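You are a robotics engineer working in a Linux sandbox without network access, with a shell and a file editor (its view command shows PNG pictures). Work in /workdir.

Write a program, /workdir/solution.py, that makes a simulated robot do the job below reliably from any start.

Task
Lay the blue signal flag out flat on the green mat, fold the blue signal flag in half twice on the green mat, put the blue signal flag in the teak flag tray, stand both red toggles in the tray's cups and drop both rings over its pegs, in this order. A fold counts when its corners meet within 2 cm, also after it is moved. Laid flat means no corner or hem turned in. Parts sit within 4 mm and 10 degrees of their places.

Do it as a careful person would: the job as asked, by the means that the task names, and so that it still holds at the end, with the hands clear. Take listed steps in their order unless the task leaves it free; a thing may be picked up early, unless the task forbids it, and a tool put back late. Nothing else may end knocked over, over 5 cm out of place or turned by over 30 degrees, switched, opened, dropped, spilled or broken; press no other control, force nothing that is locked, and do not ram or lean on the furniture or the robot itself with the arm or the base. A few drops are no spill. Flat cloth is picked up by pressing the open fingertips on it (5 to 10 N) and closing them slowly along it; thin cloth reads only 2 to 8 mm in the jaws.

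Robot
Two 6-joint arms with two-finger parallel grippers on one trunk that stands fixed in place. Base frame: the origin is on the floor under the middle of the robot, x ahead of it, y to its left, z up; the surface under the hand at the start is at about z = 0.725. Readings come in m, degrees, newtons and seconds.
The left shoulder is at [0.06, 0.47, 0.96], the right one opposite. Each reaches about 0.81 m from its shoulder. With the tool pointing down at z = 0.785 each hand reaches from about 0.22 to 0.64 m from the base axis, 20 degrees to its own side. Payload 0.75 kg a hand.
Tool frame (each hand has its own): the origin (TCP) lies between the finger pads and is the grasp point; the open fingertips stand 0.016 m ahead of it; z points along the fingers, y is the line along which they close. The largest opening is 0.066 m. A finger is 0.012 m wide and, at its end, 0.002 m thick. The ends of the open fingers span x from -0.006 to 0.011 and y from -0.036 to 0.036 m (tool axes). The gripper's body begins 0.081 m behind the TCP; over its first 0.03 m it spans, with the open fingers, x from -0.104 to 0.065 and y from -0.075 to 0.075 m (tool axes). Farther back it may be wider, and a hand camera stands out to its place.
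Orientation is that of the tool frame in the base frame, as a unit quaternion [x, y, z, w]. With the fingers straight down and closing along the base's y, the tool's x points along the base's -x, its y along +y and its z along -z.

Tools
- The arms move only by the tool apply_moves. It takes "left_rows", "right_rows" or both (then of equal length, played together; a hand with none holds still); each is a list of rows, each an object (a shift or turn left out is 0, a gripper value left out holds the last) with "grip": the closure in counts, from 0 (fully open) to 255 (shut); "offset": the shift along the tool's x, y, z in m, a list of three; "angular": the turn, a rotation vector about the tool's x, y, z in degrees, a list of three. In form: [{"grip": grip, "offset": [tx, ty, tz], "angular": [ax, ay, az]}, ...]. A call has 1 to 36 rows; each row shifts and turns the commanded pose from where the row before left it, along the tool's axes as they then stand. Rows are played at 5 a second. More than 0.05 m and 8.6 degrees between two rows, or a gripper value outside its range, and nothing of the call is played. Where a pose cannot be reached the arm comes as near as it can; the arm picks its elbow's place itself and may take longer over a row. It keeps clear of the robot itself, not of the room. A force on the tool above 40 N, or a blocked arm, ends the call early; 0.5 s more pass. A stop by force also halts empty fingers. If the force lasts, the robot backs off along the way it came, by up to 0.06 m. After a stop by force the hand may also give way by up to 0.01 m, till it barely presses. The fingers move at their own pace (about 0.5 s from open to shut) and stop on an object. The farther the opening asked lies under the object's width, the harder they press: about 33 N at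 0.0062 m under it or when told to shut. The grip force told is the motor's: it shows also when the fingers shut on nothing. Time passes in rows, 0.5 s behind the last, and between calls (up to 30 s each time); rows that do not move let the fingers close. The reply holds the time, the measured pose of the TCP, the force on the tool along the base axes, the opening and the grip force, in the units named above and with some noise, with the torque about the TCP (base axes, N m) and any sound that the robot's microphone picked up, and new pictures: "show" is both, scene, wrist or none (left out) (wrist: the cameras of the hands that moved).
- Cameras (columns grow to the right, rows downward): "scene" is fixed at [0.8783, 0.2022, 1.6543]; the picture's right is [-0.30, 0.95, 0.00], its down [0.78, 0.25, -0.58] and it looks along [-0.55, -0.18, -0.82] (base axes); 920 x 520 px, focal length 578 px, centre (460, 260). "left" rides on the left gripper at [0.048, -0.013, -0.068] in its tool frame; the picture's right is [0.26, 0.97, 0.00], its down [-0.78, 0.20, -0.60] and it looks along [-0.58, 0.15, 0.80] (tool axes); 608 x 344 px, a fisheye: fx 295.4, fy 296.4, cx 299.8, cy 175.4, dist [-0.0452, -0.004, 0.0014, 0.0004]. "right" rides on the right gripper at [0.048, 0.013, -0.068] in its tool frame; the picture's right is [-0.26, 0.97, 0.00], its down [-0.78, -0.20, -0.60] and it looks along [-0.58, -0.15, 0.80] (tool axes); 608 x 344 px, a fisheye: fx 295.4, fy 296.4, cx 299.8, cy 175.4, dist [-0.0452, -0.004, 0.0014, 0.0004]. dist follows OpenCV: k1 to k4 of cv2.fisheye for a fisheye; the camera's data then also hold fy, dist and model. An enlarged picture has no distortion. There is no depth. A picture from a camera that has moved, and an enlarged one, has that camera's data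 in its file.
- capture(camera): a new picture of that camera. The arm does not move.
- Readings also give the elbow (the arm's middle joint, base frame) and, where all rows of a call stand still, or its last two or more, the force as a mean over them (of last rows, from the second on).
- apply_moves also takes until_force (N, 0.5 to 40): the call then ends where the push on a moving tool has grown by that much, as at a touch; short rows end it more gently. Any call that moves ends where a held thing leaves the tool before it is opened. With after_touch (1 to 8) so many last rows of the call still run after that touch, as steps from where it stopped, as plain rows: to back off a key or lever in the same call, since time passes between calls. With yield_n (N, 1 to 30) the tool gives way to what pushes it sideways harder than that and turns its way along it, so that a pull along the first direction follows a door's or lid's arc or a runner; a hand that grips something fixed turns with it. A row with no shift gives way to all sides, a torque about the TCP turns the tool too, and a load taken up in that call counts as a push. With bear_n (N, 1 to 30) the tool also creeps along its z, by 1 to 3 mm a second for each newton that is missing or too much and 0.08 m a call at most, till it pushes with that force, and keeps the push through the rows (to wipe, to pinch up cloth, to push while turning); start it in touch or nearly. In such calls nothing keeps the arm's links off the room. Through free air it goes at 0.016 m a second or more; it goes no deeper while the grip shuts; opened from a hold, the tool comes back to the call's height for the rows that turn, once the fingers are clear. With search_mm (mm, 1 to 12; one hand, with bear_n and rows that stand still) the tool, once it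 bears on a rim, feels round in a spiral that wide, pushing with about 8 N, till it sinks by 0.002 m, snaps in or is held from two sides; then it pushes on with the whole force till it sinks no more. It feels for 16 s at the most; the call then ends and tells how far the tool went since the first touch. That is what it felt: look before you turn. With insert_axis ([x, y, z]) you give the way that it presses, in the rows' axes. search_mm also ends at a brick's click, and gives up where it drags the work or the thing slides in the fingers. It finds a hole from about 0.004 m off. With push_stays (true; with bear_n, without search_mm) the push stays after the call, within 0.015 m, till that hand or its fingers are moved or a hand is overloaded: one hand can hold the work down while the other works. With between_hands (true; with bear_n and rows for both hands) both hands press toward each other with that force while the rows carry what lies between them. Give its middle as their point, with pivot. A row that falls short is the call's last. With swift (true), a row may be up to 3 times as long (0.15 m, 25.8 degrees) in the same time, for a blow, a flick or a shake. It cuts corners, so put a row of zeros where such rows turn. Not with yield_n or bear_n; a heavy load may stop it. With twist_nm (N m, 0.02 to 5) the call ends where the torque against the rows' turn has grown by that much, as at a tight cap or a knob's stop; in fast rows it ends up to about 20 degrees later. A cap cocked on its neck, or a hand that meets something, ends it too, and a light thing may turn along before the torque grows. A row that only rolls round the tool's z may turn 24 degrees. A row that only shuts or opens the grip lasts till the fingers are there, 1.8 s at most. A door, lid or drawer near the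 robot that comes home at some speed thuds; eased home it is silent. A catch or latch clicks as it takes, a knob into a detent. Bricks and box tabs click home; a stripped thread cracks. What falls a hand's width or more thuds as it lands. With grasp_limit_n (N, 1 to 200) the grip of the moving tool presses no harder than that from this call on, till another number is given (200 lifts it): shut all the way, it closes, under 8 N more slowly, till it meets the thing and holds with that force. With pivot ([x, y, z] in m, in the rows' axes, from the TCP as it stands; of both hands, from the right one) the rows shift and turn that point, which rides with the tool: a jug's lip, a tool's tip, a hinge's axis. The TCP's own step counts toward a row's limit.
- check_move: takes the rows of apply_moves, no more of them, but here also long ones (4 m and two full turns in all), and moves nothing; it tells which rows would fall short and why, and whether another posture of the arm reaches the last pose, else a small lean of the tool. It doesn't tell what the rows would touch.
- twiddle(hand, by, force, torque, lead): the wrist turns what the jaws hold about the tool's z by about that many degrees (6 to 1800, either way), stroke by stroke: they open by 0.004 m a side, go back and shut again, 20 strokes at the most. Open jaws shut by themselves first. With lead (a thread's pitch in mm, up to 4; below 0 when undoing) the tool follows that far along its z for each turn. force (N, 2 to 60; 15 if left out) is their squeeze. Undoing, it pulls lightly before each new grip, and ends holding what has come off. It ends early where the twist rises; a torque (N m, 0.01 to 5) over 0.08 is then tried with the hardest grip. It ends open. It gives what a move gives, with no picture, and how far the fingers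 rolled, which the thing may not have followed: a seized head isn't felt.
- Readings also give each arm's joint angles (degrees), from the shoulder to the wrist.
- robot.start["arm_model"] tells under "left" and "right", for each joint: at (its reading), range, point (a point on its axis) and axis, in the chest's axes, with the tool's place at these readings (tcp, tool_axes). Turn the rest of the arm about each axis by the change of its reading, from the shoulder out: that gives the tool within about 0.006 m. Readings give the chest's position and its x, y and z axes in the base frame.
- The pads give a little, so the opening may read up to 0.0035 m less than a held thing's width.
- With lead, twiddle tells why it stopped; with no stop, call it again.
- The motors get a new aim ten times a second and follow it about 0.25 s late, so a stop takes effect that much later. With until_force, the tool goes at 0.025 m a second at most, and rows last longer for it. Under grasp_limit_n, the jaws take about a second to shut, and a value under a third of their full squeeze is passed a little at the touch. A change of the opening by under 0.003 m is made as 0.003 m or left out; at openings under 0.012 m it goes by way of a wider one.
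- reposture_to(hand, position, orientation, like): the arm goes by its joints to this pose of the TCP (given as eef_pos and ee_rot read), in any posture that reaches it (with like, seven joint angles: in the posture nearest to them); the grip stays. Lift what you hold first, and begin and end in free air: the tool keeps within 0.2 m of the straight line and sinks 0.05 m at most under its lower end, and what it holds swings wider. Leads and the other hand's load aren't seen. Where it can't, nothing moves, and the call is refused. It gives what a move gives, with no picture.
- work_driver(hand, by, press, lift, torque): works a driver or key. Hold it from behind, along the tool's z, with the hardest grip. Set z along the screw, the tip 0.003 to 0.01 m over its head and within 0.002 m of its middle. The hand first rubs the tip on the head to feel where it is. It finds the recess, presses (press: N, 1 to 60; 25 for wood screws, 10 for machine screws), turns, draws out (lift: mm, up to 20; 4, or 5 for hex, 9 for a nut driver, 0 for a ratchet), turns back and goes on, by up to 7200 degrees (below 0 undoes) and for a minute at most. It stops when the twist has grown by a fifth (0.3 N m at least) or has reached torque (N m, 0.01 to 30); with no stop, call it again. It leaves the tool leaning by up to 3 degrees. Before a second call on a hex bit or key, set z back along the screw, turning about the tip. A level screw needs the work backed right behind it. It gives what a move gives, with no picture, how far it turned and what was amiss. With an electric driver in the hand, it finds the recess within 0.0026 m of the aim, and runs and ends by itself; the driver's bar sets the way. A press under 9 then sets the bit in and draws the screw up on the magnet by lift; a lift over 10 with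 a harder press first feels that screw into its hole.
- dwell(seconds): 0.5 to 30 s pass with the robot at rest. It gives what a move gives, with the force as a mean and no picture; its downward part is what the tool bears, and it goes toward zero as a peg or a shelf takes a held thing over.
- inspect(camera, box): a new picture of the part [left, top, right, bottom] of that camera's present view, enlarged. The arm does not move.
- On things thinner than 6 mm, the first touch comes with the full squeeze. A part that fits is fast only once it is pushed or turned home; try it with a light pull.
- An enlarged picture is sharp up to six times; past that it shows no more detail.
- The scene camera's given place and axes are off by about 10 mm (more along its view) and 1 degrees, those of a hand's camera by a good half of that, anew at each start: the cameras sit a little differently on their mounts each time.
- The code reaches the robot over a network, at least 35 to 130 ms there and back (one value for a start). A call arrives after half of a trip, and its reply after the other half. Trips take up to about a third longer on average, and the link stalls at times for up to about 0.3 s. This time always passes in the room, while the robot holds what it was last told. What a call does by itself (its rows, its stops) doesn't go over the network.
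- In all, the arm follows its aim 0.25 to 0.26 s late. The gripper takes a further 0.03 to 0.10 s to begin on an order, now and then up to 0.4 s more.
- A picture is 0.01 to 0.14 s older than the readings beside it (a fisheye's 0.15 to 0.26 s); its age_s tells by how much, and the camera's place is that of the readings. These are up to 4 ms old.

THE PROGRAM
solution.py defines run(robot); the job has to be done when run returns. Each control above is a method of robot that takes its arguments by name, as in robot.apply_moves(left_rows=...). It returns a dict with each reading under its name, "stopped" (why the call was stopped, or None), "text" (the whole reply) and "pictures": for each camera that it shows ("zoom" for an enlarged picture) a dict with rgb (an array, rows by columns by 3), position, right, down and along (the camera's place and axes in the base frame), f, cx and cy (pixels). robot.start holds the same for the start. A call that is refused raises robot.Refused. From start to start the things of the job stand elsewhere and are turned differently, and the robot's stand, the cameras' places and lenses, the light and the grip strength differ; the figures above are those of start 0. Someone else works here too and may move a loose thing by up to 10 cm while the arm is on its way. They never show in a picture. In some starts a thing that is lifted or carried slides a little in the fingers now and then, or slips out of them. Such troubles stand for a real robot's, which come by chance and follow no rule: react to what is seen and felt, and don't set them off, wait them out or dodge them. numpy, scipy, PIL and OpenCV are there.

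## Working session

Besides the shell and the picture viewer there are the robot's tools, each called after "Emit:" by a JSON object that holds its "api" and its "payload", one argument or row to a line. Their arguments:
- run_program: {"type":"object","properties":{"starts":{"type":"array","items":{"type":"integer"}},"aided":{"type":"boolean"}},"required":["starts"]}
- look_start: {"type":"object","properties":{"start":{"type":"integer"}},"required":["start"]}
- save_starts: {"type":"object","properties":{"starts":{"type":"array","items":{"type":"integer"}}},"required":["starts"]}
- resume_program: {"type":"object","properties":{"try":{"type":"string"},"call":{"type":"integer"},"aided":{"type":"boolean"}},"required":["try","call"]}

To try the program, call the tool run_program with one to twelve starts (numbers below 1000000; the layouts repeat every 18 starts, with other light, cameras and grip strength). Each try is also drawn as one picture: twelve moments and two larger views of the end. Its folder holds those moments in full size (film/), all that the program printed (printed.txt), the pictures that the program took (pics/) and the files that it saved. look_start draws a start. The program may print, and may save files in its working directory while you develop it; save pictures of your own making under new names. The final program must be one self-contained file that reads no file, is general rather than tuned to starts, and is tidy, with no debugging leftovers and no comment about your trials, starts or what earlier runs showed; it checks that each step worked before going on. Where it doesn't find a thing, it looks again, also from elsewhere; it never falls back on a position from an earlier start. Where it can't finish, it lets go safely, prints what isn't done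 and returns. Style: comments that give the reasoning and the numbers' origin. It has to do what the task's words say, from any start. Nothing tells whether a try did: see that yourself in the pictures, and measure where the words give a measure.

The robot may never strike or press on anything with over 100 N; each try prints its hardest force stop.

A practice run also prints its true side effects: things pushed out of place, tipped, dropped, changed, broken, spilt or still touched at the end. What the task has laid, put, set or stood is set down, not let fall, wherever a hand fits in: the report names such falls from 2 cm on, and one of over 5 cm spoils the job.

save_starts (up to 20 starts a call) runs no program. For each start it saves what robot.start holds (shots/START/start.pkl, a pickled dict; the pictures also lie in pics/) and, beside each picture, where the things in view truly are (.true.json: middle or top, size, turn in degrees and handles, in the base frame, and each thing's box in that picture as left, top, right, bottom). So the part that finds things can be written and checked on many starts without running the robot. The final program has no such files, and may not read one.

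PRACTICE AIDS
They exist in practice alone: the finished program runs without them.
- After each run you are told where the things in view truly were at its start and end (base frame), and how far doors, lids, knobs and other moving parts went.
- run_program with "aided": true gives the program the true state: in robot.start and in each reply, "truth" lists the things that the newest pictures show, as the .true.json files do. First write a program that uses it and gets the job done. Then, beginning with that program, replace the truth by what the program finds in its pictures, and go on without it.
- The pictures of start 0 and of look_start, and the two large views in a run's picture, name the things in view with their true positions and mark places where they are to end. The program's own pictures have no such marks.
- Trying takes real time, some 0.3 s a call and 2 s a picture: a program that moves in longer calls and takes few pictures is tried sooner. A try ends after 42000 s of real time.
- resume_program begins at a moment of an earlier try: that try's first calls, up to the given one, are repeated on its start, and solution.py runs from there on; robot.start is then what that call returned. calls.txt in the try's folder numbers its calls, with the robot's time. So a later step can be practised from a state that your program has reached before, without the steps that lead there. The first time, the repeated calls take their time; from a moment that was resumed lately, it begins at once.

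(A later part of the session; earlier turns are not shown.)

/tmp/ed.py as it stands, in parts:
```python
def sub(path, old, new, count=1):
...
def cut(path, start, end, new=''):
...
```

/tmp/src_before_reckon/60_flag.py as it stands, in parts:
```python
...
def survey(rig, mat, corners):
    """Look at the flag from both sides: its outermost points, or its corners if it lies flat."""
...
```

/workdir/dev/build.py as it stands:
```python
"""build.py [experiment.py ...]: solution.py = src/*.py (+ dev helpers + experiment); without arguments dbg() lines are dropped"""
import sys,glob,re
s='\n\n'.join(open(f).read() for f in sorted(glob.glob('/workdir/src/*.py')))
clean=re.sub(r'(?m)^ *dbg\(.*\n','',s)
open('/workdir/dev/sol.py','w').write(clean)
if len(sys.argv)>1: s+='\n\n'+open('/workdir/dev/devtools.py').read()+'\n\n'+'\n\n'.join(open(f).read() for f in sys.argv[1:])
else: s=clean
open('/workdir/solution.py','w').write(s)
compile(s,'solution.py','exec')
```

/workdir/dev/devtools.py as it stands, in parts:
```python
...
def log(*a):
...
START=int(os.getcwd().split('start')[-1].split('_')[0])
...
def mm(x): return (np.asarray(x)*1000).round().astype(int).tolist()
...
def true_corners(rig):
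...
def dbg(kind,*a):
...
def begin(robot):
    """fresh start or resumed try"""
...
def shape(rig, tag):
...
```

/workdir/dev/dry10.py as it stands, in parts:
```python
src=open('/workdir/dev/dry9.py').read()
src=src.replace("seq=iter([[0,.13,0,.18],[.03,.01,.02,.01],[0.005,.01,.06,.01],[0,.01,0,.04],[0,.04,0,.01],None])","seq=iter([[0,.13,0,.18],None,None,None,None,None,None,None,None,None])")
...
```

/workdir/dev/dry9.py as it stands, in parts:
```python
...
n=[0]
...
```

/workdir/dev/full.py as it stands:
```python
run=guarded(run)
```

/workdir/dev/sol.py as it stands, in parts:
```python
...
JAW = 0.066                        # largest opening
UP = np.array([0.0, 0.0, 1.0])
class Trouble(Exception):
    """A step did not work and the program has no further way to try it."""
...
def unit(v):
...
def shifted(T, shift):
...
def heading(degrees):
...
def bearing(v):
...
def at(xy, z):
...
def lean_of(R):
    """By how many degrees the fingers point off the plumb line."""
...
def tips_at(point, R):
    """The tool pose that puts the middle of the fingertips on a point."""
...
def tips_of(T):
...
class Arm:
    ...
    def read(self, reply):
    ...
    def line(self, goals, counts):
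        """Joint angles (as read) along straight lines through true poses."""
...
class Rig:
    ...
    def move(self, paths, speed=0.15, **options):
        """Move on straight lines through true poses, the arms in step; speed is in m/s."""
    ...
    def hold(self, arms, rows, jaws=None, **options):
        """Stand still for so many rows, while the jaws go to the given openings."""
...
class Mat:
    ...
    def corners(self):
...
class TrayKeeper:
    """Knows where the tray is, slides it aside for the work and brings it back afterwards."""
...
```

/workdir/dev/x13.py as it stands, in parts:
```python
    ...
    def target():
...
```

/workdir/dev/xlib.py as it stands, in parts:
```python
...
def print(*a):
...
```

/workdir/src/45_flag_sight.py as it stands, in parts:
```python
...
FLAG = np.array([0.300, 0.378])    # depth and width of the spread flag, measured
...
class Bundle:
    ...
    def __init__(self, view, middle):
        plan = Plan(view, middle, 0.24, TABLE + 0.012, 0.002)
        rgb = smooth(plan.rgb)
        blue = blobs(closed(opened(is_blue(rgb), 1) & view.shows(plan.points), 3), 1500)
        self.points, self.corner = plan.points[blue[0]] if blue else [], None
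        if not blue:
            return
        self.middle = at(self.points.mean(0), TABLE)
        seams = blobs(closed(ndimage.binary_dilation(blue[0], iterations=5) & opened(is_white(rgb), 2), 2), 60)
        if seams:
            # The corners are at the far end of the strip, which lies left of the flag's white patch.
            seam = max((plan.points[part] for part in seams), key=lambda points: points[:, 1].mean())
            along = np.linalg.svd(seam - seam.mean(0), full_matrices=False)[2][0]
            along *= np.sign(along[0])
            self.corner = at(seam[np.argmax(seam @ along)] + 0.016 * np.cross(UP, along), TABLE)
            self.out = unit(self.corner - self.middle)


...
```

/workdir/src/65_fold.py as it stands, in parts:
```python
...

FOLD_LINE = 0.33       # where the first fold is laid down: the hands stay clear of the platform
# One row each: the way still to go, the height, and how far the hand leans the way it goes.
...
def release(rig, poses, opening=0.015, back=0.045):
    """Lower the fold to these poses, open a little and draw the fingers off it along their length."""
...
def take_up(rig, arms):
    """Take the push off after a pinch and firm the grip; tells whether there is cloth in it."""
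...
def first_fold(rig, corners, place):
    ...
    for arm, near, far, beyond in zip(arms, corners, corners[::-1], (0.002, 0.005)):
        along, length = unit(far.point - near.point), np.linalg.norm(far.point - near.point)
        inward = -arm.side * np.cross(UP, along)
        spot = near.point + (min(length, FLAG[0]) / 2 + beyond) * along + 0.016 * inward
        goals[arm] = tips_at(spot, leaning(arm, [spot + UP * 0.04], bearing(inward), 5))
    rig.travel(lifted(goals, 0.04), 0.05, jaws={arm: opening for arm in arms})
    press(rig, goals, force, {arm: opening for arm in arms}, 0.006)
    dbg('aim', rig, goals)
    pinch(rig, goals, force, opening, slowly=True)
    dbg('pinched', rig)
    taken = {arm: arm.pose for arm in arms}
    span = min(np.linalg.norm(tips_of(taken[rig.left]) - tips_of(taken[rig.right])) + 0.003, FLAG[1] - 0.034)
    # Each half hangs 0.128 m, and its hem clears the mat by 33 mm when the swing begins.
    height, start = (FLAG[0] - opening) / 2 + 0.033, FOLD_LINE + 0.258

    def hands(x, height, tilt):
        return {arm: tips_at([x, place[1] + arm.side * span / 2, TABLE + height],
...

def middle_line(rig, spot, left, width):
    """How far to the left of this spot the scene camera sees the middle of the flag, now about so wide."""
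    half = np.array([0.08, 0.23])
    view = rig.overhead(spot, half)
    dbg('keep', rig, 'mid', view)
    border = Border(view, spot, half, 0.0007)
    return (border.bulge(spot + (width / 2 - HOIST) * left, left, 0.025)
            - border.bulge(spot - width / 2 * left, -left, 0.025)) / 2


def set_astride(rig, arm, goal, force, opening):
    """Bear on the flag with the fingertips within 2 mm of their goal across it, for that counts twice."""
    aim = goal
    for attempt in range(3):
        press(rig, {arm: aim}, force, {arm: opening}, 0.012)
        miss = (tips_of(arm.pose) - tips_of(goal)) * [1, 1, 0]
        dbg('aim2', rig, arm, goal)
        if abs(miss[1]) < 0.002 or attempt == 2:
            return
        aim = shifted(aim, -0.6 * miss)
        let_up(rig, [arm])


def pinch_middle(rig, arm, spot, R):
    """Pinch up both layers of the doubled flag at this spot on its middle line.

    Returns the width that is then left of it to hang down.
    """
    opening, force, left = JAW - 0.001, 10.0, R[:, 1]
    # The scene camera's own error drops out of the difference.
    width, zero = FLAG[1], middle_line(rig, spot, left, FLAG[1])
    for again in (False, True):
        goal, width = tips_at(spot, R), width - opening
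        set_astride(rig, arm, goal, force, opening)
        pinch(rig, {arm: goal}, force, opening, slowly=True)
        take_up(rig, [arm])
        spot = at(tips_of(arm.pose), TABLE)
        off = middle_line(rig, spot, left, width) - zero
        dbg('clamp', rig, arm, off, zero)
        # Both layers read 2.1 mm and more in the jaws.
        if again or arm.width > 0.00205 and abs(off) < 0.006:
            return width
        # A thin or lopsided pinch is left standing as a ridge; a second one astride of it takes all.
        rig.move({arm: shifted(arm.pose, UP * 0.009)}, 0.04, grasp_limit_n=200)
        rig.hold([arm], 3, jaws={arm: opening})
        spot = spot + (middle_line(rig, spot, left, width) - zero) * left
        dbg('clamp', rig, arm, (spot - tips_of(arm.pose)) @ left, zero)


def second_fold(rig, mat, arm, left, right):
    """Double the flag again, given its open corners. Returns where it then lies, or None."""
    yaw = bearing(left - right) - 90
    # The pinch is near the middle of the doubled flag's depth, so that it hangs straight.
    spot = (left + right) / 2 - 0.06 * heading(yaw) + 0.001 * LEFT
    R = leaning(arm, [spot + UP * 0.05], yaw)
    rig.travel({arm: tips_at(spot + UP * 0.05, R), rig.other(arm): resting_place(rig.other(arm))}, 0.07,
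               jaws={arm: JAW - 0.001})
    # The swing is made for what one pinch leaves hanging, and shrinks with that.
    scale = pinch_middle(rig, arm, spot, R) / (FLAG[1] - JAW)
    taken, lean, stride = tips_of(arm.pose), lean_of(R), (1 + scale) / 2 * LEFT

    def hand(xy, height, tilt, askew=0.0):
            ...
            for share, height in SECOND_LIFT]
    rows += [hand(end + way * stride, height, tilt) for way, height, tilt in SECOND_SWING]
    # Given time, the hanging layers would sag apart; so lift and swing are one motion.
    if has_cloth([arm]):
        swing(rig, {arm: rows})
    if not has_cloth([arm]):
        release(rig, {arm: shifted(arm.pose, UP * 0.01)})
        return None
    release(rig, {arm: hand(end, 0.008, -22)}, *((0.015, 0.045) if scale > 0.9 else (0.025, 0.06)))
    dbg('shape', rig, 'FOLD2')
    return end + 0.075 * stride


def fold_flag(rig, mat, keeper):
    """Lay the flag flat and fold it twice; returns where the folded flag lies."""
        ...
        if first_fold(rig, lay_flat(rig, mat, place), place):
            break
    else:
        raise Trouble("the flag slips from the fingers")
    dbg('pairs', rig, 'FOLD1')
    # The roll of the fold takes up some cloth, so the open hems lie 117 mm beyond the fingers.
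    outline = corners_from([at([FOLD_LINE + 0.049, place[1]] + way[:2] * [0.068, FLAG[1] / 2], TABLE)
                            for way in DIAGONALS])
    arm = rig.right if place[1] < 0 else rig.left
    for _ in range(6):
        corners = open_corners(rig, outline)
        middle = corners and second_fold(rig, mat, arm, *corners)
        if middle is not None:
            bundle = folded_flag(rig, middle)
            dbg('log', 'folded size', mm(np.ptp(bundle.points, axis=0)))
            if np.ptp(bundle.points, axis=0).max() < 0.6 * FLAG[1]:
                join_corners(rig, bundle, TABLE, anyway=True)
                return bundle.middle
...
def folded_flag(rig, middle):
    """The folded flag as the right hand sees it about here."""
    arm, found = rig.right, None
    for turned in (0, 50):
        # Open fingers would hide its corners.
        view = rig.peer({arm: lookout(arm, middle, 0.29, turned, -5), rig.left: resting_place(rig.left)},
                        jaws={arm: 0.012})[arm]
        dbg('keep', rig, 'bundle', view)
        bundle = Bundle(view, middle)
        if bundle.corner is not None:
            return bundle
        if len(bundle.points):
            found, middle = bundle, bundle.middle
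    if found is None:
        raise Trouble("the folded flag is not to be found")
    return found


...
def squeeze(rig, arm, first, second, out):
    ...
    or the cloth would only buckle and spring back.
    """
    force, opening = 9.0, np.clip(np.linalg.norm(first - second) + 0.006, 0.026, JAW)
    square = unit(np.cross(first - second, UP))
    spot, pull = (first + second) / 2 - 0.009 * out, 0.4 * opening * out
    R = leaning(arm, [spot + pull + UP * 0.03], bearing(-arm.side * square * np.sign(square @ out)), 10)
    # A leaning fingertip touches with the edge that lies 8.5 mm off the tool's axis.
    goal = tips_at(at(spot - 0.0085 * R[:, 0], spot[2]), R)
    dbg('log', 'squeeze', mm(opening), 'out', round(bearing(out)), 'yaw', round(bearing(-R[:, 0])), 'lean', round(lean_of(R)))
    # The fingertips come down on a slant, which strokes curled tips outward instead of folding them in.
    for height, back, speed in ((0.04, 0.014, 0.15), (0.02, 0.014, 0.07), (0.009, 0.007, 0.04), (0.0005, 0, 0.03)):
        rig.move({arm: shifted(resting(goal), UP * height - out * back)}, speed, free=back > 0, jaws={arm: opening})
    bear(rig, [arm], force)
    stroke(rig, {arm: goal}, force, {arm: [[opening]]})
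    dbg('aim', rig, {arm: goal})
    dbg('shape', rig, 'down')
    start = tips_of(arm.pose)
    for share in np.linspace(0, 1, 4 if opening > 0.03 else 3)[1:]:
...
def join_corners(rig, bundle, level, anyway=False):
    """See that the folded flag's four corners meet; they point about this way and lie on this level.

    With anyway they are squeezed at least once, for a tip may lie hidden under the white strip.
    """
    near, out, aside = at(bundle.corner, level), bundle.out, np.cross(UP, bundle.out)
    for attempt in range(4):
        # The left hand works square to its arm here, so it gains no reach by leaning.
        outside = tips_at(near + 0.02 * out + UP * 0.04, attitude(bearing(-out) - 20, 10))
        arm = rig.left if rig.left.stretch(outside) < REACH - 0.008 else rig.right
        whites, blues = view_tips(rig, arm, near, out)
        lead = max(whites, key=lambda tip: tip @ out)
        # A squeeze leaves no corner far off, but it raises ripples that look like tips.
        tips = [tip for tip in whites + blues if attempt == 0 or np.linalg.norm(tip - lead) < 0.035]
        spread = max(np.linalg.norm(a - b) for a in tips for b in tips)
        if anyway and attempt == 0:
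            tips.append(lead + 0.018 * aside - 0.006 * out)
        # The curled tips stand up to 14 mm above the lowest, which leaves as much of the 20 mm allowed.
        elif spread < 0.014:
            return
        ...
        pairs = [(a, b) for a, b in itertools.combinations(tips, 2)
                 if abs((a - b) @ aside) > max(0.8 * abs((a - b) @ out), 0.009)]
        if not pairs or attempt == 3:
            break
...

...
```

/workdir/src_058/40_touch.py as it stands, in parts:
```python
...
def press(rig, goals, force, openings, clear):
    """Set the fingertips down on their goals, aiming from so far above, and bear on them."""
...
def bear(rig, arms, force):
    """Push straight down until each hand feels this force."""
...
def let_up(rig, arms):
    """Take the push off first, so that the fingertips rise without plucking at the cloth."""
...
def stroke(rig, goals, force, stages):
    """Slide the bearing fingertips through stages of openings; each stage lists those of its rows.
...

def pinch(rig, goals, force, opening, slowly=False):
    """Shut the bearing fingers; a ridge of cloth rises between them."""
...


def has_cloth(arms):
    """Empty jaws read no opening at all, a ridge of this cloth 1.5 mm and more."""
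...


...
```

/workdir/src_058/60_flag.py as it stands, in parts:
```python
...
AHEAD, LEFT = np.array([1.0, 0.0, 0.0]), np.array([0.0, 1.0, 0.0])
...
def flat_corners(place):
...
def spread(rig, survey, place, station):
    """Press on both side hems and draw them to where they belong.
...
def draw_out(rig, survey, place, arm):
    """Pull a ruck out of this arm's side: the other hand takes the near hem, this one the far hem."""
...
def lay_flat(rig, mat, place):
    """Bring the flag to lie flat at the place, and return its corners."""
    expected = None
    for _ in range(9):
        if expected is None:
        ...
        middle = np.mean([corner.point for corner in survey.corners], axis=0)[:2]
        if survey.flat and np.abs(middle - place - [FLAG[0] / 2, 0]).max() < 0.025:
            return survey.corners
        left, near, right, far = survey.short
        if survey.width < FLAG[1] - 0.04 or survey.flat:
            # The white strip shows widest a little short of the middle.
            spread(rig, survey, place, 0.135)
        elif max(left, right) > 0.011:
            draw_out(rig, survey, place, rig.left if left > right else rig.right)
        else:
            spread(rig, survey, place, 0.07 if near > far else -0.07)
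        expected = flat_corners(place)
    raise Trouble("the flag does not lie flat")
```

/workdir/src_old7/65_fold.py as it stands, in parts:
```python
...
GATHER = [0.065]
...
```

View /workdir/dev/m.png

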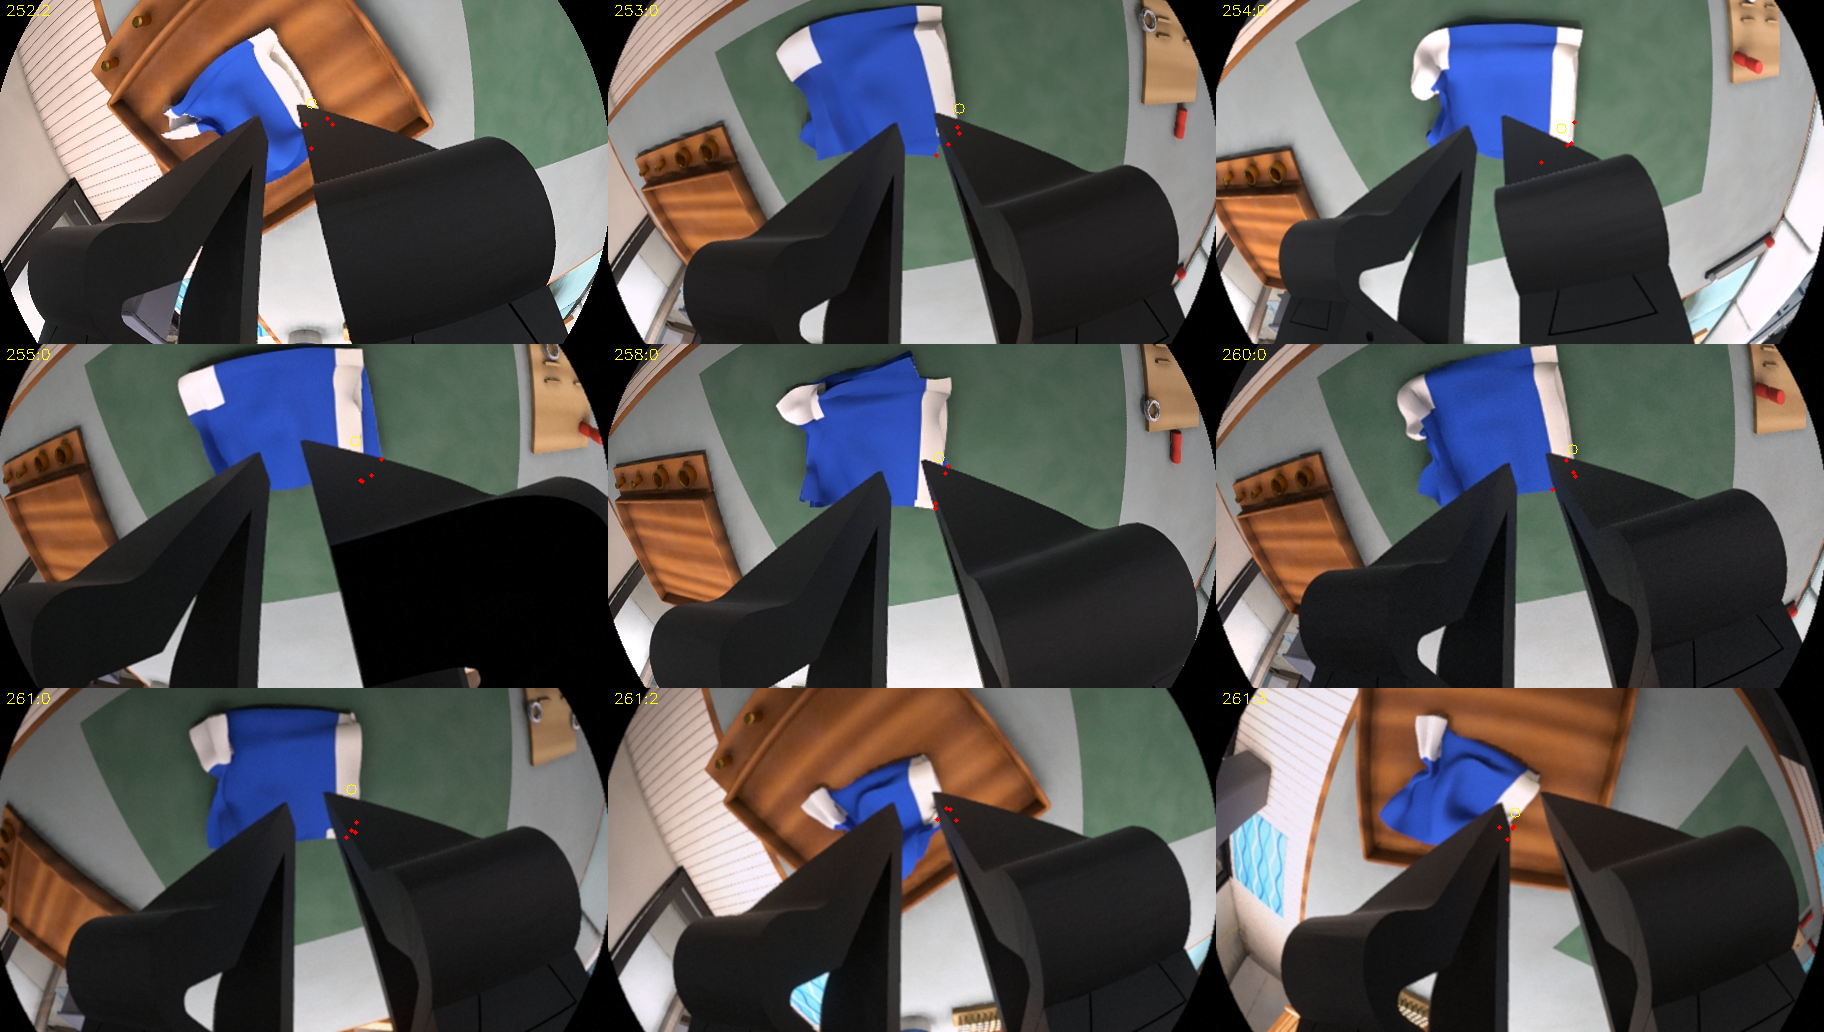

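```bash
cd /workdir; cat /tmp/ed.py; cat > /tmp/e1.py <<'E'
exec(open('/tmp/ed.py').read())
F='/workdir/src/65_fold.py'
cut(F,'def middle_line','def second_fold','''def set_astride(rig, arm, goal, force, opening):
    """Bear on the flag with the fingertips within 2 mm of their goal across it, for that counts twice."""
    aim = goal
    for attempt in range(3):
        press(rig, {arm: aim}, force, {arm: opening}, 0.012)
        miss = (tips_of(arm.pose) - tips_of(goal)) * [1, 1, 0]
        dbg('aim2', rig, arm, goal)
        if abs(miss[1]) < 0.002 or attempt == 2:
            return miss
        aim = shifted(aim, -0.6 * miss)
        let_up(rig, [arm])


def pinch_middle(rig, arm, spot, R):
    """Pinch up both layers of the doubled flag at this spot on its middle line.

    One stroke of the jaws often leaves the lower layer behind, so a first one
    only gathers a low ruck, and the second one takes that along.
    Returns the width that is then left to hang down.
    """
    opening, force, goal = JAW - 0.001, 10.0, tips_at(spot, R)
    miss = set_astride(rig, arm, goal, force, opening)
    gather = GATHER[0]
    stroke(rig, {arm: goal}, force, {arm: closing(opening, opening - gather)})
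    dbg('clamp', rig, arm, 0, 0)
    # The fingertips stay low while they open, or they would come down unevenly on the ruck's flanks.
    rig.run({arm: [arm.joints] * 2}, push={arm: -UP})
    goal = tips_at(tips_of(arm.pose) - miss, R)
    rig.move({arm: shifted(goal, UP * 0.009)}, 0.04)
    rig.hold([arm], 3, jaws={arm: opening})
    rig.move({arm: shifted(goal, UP * 0.005)}, 0.03)
    rig.move({arm: goal}, 0.03, free=False)
    bear(rig, [arm], force)
    dbg('aim', rig, {arm: goal})
    dbg('clamp', rig, arm, 0, 0)
    pinch(rig, {arm: goal}, force, opening, slowly=True)
    take_up(rig, [arm])
    dbg('clamp', rig, arm, 0, 0)
    return FLAG[1] - gather - opening


''')
sub(F,"0.06 * heading(yaw) + 0.001 * LEFT","0.06 * heading(yaw) + 0.004 * LEFT")
sub(F,"release(rig, {arm: hand(end, 0.008, -22)}, *((0.015, 0.045) if scale > 0.9 else (0.025, 0.06)))","release(rig, {arm: hand(end, 0.008, -22)}, 0.02, 0.055)")
sub(F,"FOLD_LINE = 0.33 ","GATHER = [0.02]\nFOLD_LINE = 0.33 ")
sub(F,"""    for turned in (0, 50):
        # Open fingers would hide its corners.
""","""    for turned in (-45, 0, -90):
        # The fingers hide least when they are nearly shut, and turned away from the flag's corners.
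""")
sub(F,"""    arm, found = rig.right, None
""","""    arm = rig.right
""")
sub(F,"""            found, middle = bundle, bundle.middle
    if found is None:
        raise Trouble("the folded flag is not to be found")
    return found
""","""            middle = bundle.middle
    raise Trouble("the folded flag is not to be found")
""")
sub(F,"elif spread < 0.014:","elif spread < 0.018:")
sub(F,"for attempt in range(4):\n        # The left hand works","for attempt in range(3):\n        # The left hand works")
sub(F,"if not pairs or attempt == 3:","if not pairs or attempt == 2:")
sub(F,"    dbg('log', 'squeeze', mm(opening), 'out', round(bearing(out)), 'yaw', round(bearing(-R[:, 0])), 'lean', round(lean_of(R)))\n","    dbg('squeezing', rig, arm, opening, out, R, spot)\n")
T='/workdir/src/40_touch.py'
cut(T,'def pinch(','def has_cloth','''def closing(wide, narrow):
    """The stages for a slow stroke of the jaws; they take no smaller steps than 3 mm."""
    widths = np.linspace(wide, narrow, int((wide - narrow) / 0.0032) + 1)[1:]
    return [[wide]] + np.array_split(widths, max(1, round(len(widths) / 4)))


def pinch(rig, goals, force, opening):
    """Shut the bearing fingers slowly; a ridge of cloth rises between them."""
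    # The gripper takes no small steps at all under 12 mm.
    stroke(rig, goals, force, {arm: closing(opening, 0.013) + [[0, 0, 0]] for arm in goals})


''')
s=open(F).read().replace(', slowly=True',''); open(F,'w').write(s)
S='/workdir/src/45_flag_sight.py'
sub(S,"self.out = unit(self.corner - self.middle)","self.out = unit(unit(self.corner - self.middle) + heading(bearing(along) + 45))")
L='/workdir/src/60_flag.py'
cut(L,"        left, near, right, far = survey.short\n","        expected = flat_corners(place)\n    raise","""        left, near, right, far = survey.short
        if survey.width < FLAG[1] - 0.06 or survey.flat:
            # The white strip shows widest a little short of the middle.
            spread(rig, survey, place, 0.135)
        elif 0.011 < max(left, right) < 0.06 and max(near, far) < 0.04:
            # On a side that is shorter still, the two hands would meet.
            draw_out(rig, survey, place, rig.left if left > right else rig.right)
        else:
            # The end is taken that is drawn in most, from the sides or toward the middle.
            spread(rig, survey, place, 0.07 if near - far + 2 * (middle[0] - target[0]) > 0 else -0.07)
""")
sub(L,"""        if survey.flat and np.abs(middle - place - [FLAG[0] / 2, 0]).max() < 0.025:""","""        if survey.flat and np.abs(middle - target).max() < 0.025:""")
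sub(L,"    expected = None\n    for _ in range(9):","    expected, target = None, place + [FLAG[0] / 2, 0]\n    for _ in range(9):")
E
python3 /tmp/e1.py; grep -n "pinch(" src/*.py; cat >> dev/devtools.py <<'E'
def squeezing(rig,arm,opening,out,R,spot):
    C=true_corners(rig); sq=unit(-arm.side*-R[:,0]*[1,1,0]); ac=np.cross(UP,sq)
    log('   squeeze',arm.name[0],mm(opening),'out',round(bearing(out)),'sq',round(bearing(sq)),'lean',round(lean_of(R)),'' if C is None else mm(np.c_[(C-spot)@sq,(C-spot)@ac]))
E
cat > dev/e_fold.py <<'E'
GATHER[0]=[0.02,0.035][START//2%2]
@guarded
def run(robot):
    rig,mat=begin(robot); log('GATHER',GATHER)
    keeper=TrayKeeper(rig)
    middle=fold_flag(rig,mat,keeper)
    rig.hold(rig.arms,3,show='scene'); shape(rig,'END')
E
python3 dev/build.py dev/full.py; python3 dev/lint.py; python3 dev/dry9.py 0 | tail -5; python3 -c "
import numpy as np
def closing(wide, narrow):
    widths = np.linspace(wide, narrow, int((wide - narrow) / 0.0032) + 1)[1:]
    return [[wide]] + np.array_split(widths, max(1, round(len(widths) / 4)))
print(closing(.065,.045),closing(.065,.03),closing(.044,.013),closing(.065,.013),sep='\n')"
```

```text
def sub(path, old, new, count=1):
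    s=open(path).read()
    assert s.count(old)>=1, (path, old[:60])
    open(path,'w').write(s.replace(old,new,count))
def cut(path, start, end, new=''):
    s=open(path).read(); i=s.index(start); j=s.index(end,i) if end else len(s)
    open(path,'w').write(s[:i]+new+s[j:])
src/40_touch.py:89:def pinch(rig, goals, force, opening):
src/65_fold.py:50:    pinch(rig, goals, force, opening)
src/65_fold.py:123:    pinch(rig, {arm: goal}, force, opening)
    dbg('log', 'folded size', mm(np.ptp(bundle.points, axis=0)))
                                        ^^^^^^^^^^^^^
AttributeError: 'numpy.ndarray' object has no attribute 'points'


[[0.065], array([0.06166667, 0.05833333, 0.055     ]), array([0.05166667, 0.04833333, 0.045     ])]
[[0.065], array([0.0615, 0.058 , 0.0545, 0.051 , 0.0475]), array([0.044 , 0.0405, 0.037 , 0.0335, 0.03  ])]
[[0.044], array([0.04055556, 0.03711111, 0.03366667, 0.03022222, 0.02677778]), array([0.02333333, 0.01988889, 0.01644444, 0.013     ])]
[[0.065], array([0.06175, 0.0585 , 0.05525, 0.052  ]), array([0.04875, 0.0455 , 0.04225, 0.039  ]), array([0.03575, 0.0325 , 0.02925, 0.026  ]), array([0.02275, 0.0195 , 0.01625, 0.013  ])]
```

```bash
cd /workdir; sed -i 's/np.array_split(widths, max(1, round(len(widths) \/ 4)))/np.array_split(widths, min(4, len(widths) \/\/ 2))/' src/40_touch.py; cat dev/dry9.py
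```

```text
import sys,os; st=int(sys.argv[1]); d=f'/tmp/fake_start{st}'; os.makedirs(d,exist_ok=True); os.chdir(d); sys.path[:0]=['/workdir','/workdir/dev']
import solution as S, numpy as np, pickle
from fake import Fake
f=Fake(st%18); f.S=S; f.arms={h:S.Arm(h,f.start) for h in('left','right')}
for a in f.arms.values(): a.felt=0
f.start['stopped']=f.r['stopped']=None
S.STIFFNESS=S.STIFFNESS*1e4; S.STICTION=S.STICTION*1e-3; S.bear=lambda *a:None
mx,my=[t for t in f.start['truth'] if t['name']=='green mat'][0]['top'][:2]
S.calibrate=lambda rig:S.Mat(mx,my,0); S.calibrated=lambda *a:None
class B:
    def bulge(s,p,o,a=0): return 0.003
seq=iter([[0,.13,0,.18],[.03,.01,.02,.01],[0.005,.01,.06,.01],[0,.01,0,.04],[0,.04,0,.01],None])
class Sv:
    def __init__(s,rig,mat,exp):
        S.view_sides(rig,exp); sh=next(seq); s.flat=sh is None; s.short=np.array(sh or [0,0,0,0.]); s.borders={a:B() for a in rig.arms}
        P=np.array([c.point for c in S.flat_corners(S.choose_place(rig,mat))])
        if s.short[1]>0.1: P=np.array([[-.133,.122,0],[-.142,-.132,0],[.158,-.124,0],[.162,.071,0]])+[mx,my,.725]
        else: P[3,0]-=s.short[0]; P[2,0]-=s.short[2]; P[3,1]-=s.short[3]; P[0,1]-=s.short[1]
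        s.corners=S.corners_from(P); s.width=0.25 if s.short[1]>0.1 else 0.37
S.Survey=Sv
class K:
    def __init__(s,r): s.tray=S.Tray([0.4,my-0.42,0.2])
    def find(s): return s.tray
    def make_room(s,*a): pass
    def put_back(s): pass
S.TrayKeeper=K; S.PartMover.stow=lambda *a:None
S.Corner.seen=lambda s,*a,**k:s
ff=S.folded_flag
def folded(rig,m):
    try: ff(rig,m)
    except S.Trouble: pass
    return np.array([[m[0]+a,m[1]+b,0.737] for a in np.arange(-.07,.07,.005) for b in np.arange(-.07,.075,.005)])
S.folded_flag=folded
n=[0]
def lc(v,near,out):
    n[0]+=1; d=[.02,.012,.009,.004,.01,.004,.004,.004][n[0]-1]; t=np.cross(S.UP,S.heading(62)); return [near+t*d],[near-t*d]
S.loose_corners=lc
S.Arm.width=property(lambda s:0.0022,lambda s,v:None); offs=iter([0,.008,0.003,0.0]+[0]*20); S.middle_line=lambda *a:next(offs); S.clamp=lambda *a:None
S.shape=S.pinched=S.pairs=lambda *a:None
gaps=[]
play=S.Rig.play
def pl(s,c,*a,**k):
    for i in range(len(next(iter(c.values())))):
        P={x:(x.chain(c[x][i])[0] if x in c else x.pose) for x in s.arms}
        g=(min(S.platform_gap(T) for T in P.values()),S.hand_gap(*P.values()),min(S.apply(T,S.BODY_POINTS)[:,2].min() for T in P.values())-.725)
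        if g[0]<0.008 or g[1]<0.015 or g[2]<0.015: S.log('   CLOSE',S.mm(g),[S.mm(S.tips_of(T)) for T in P.values()],sys._getframe(3).f_code.co_name,sys._getframe(2).f_code.co_name)
    return play(s,c,*a,**k)
S.Rig.play=pl
S.run(f); print(st,mx,my,f.r['t']); print(''.join(l for l in open('log.txt') if not l.startswith(('Q ','P ','S ','PINCH','     stroke','   V','   aim','   tips','   grip','   folded','   bundle'))))
```

```bash
cd /workdir; python3 - <<'E'
exec(open('/tmp/ed.py').read())
D='/workdir/dev/dry9.py'
cut(D,'ff=S.folded_flag','n=[0]','''class Bu:
    def __init__(s,v,m):
        s.points=np.array([[m[0]+a,m[1]+b,0.737] for a in np.arange(-.07,.07,.005) for b in np.arange(-.07,.075,.005)])
        s.middle=S.at(m,.725); s.corner=s.middle+[0.07,0.075,0]; s.out=S.heading(45)
S.Bundle=Bu
''')
sub(D,"d=[.02,.012,.009,.004,.01,.004,.004,.004][n[0]-1]","d=[.02,.012,.004,.012,.004,.004,.004,.004][n[0]-1]")
sub(D,"S.shape=S.pinched","S.squeezing=S.shape=S.pinched")
E
python3 dev/build.py dev/full.py; for l in 0 1 2 7 14; do python3 dev/dry9.py $l | cut -c1-160 | tail -12; done
```

```text
All done.
0 0.415 0.005 182.6999999999975

All done.
1 0.465 -0.045 184.49999999999747

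All done.
2 0.415 0.055 187.49999999999724

All done.
7 0.415 0.055 187.49999999999724

All done.
14 0.465 -0.095 185.09999999999744
```

```bash
cd /workdir; python3 dev/build.py dev/e_fold.py; python3 dev/lint.py
```

```text
(no output)
```

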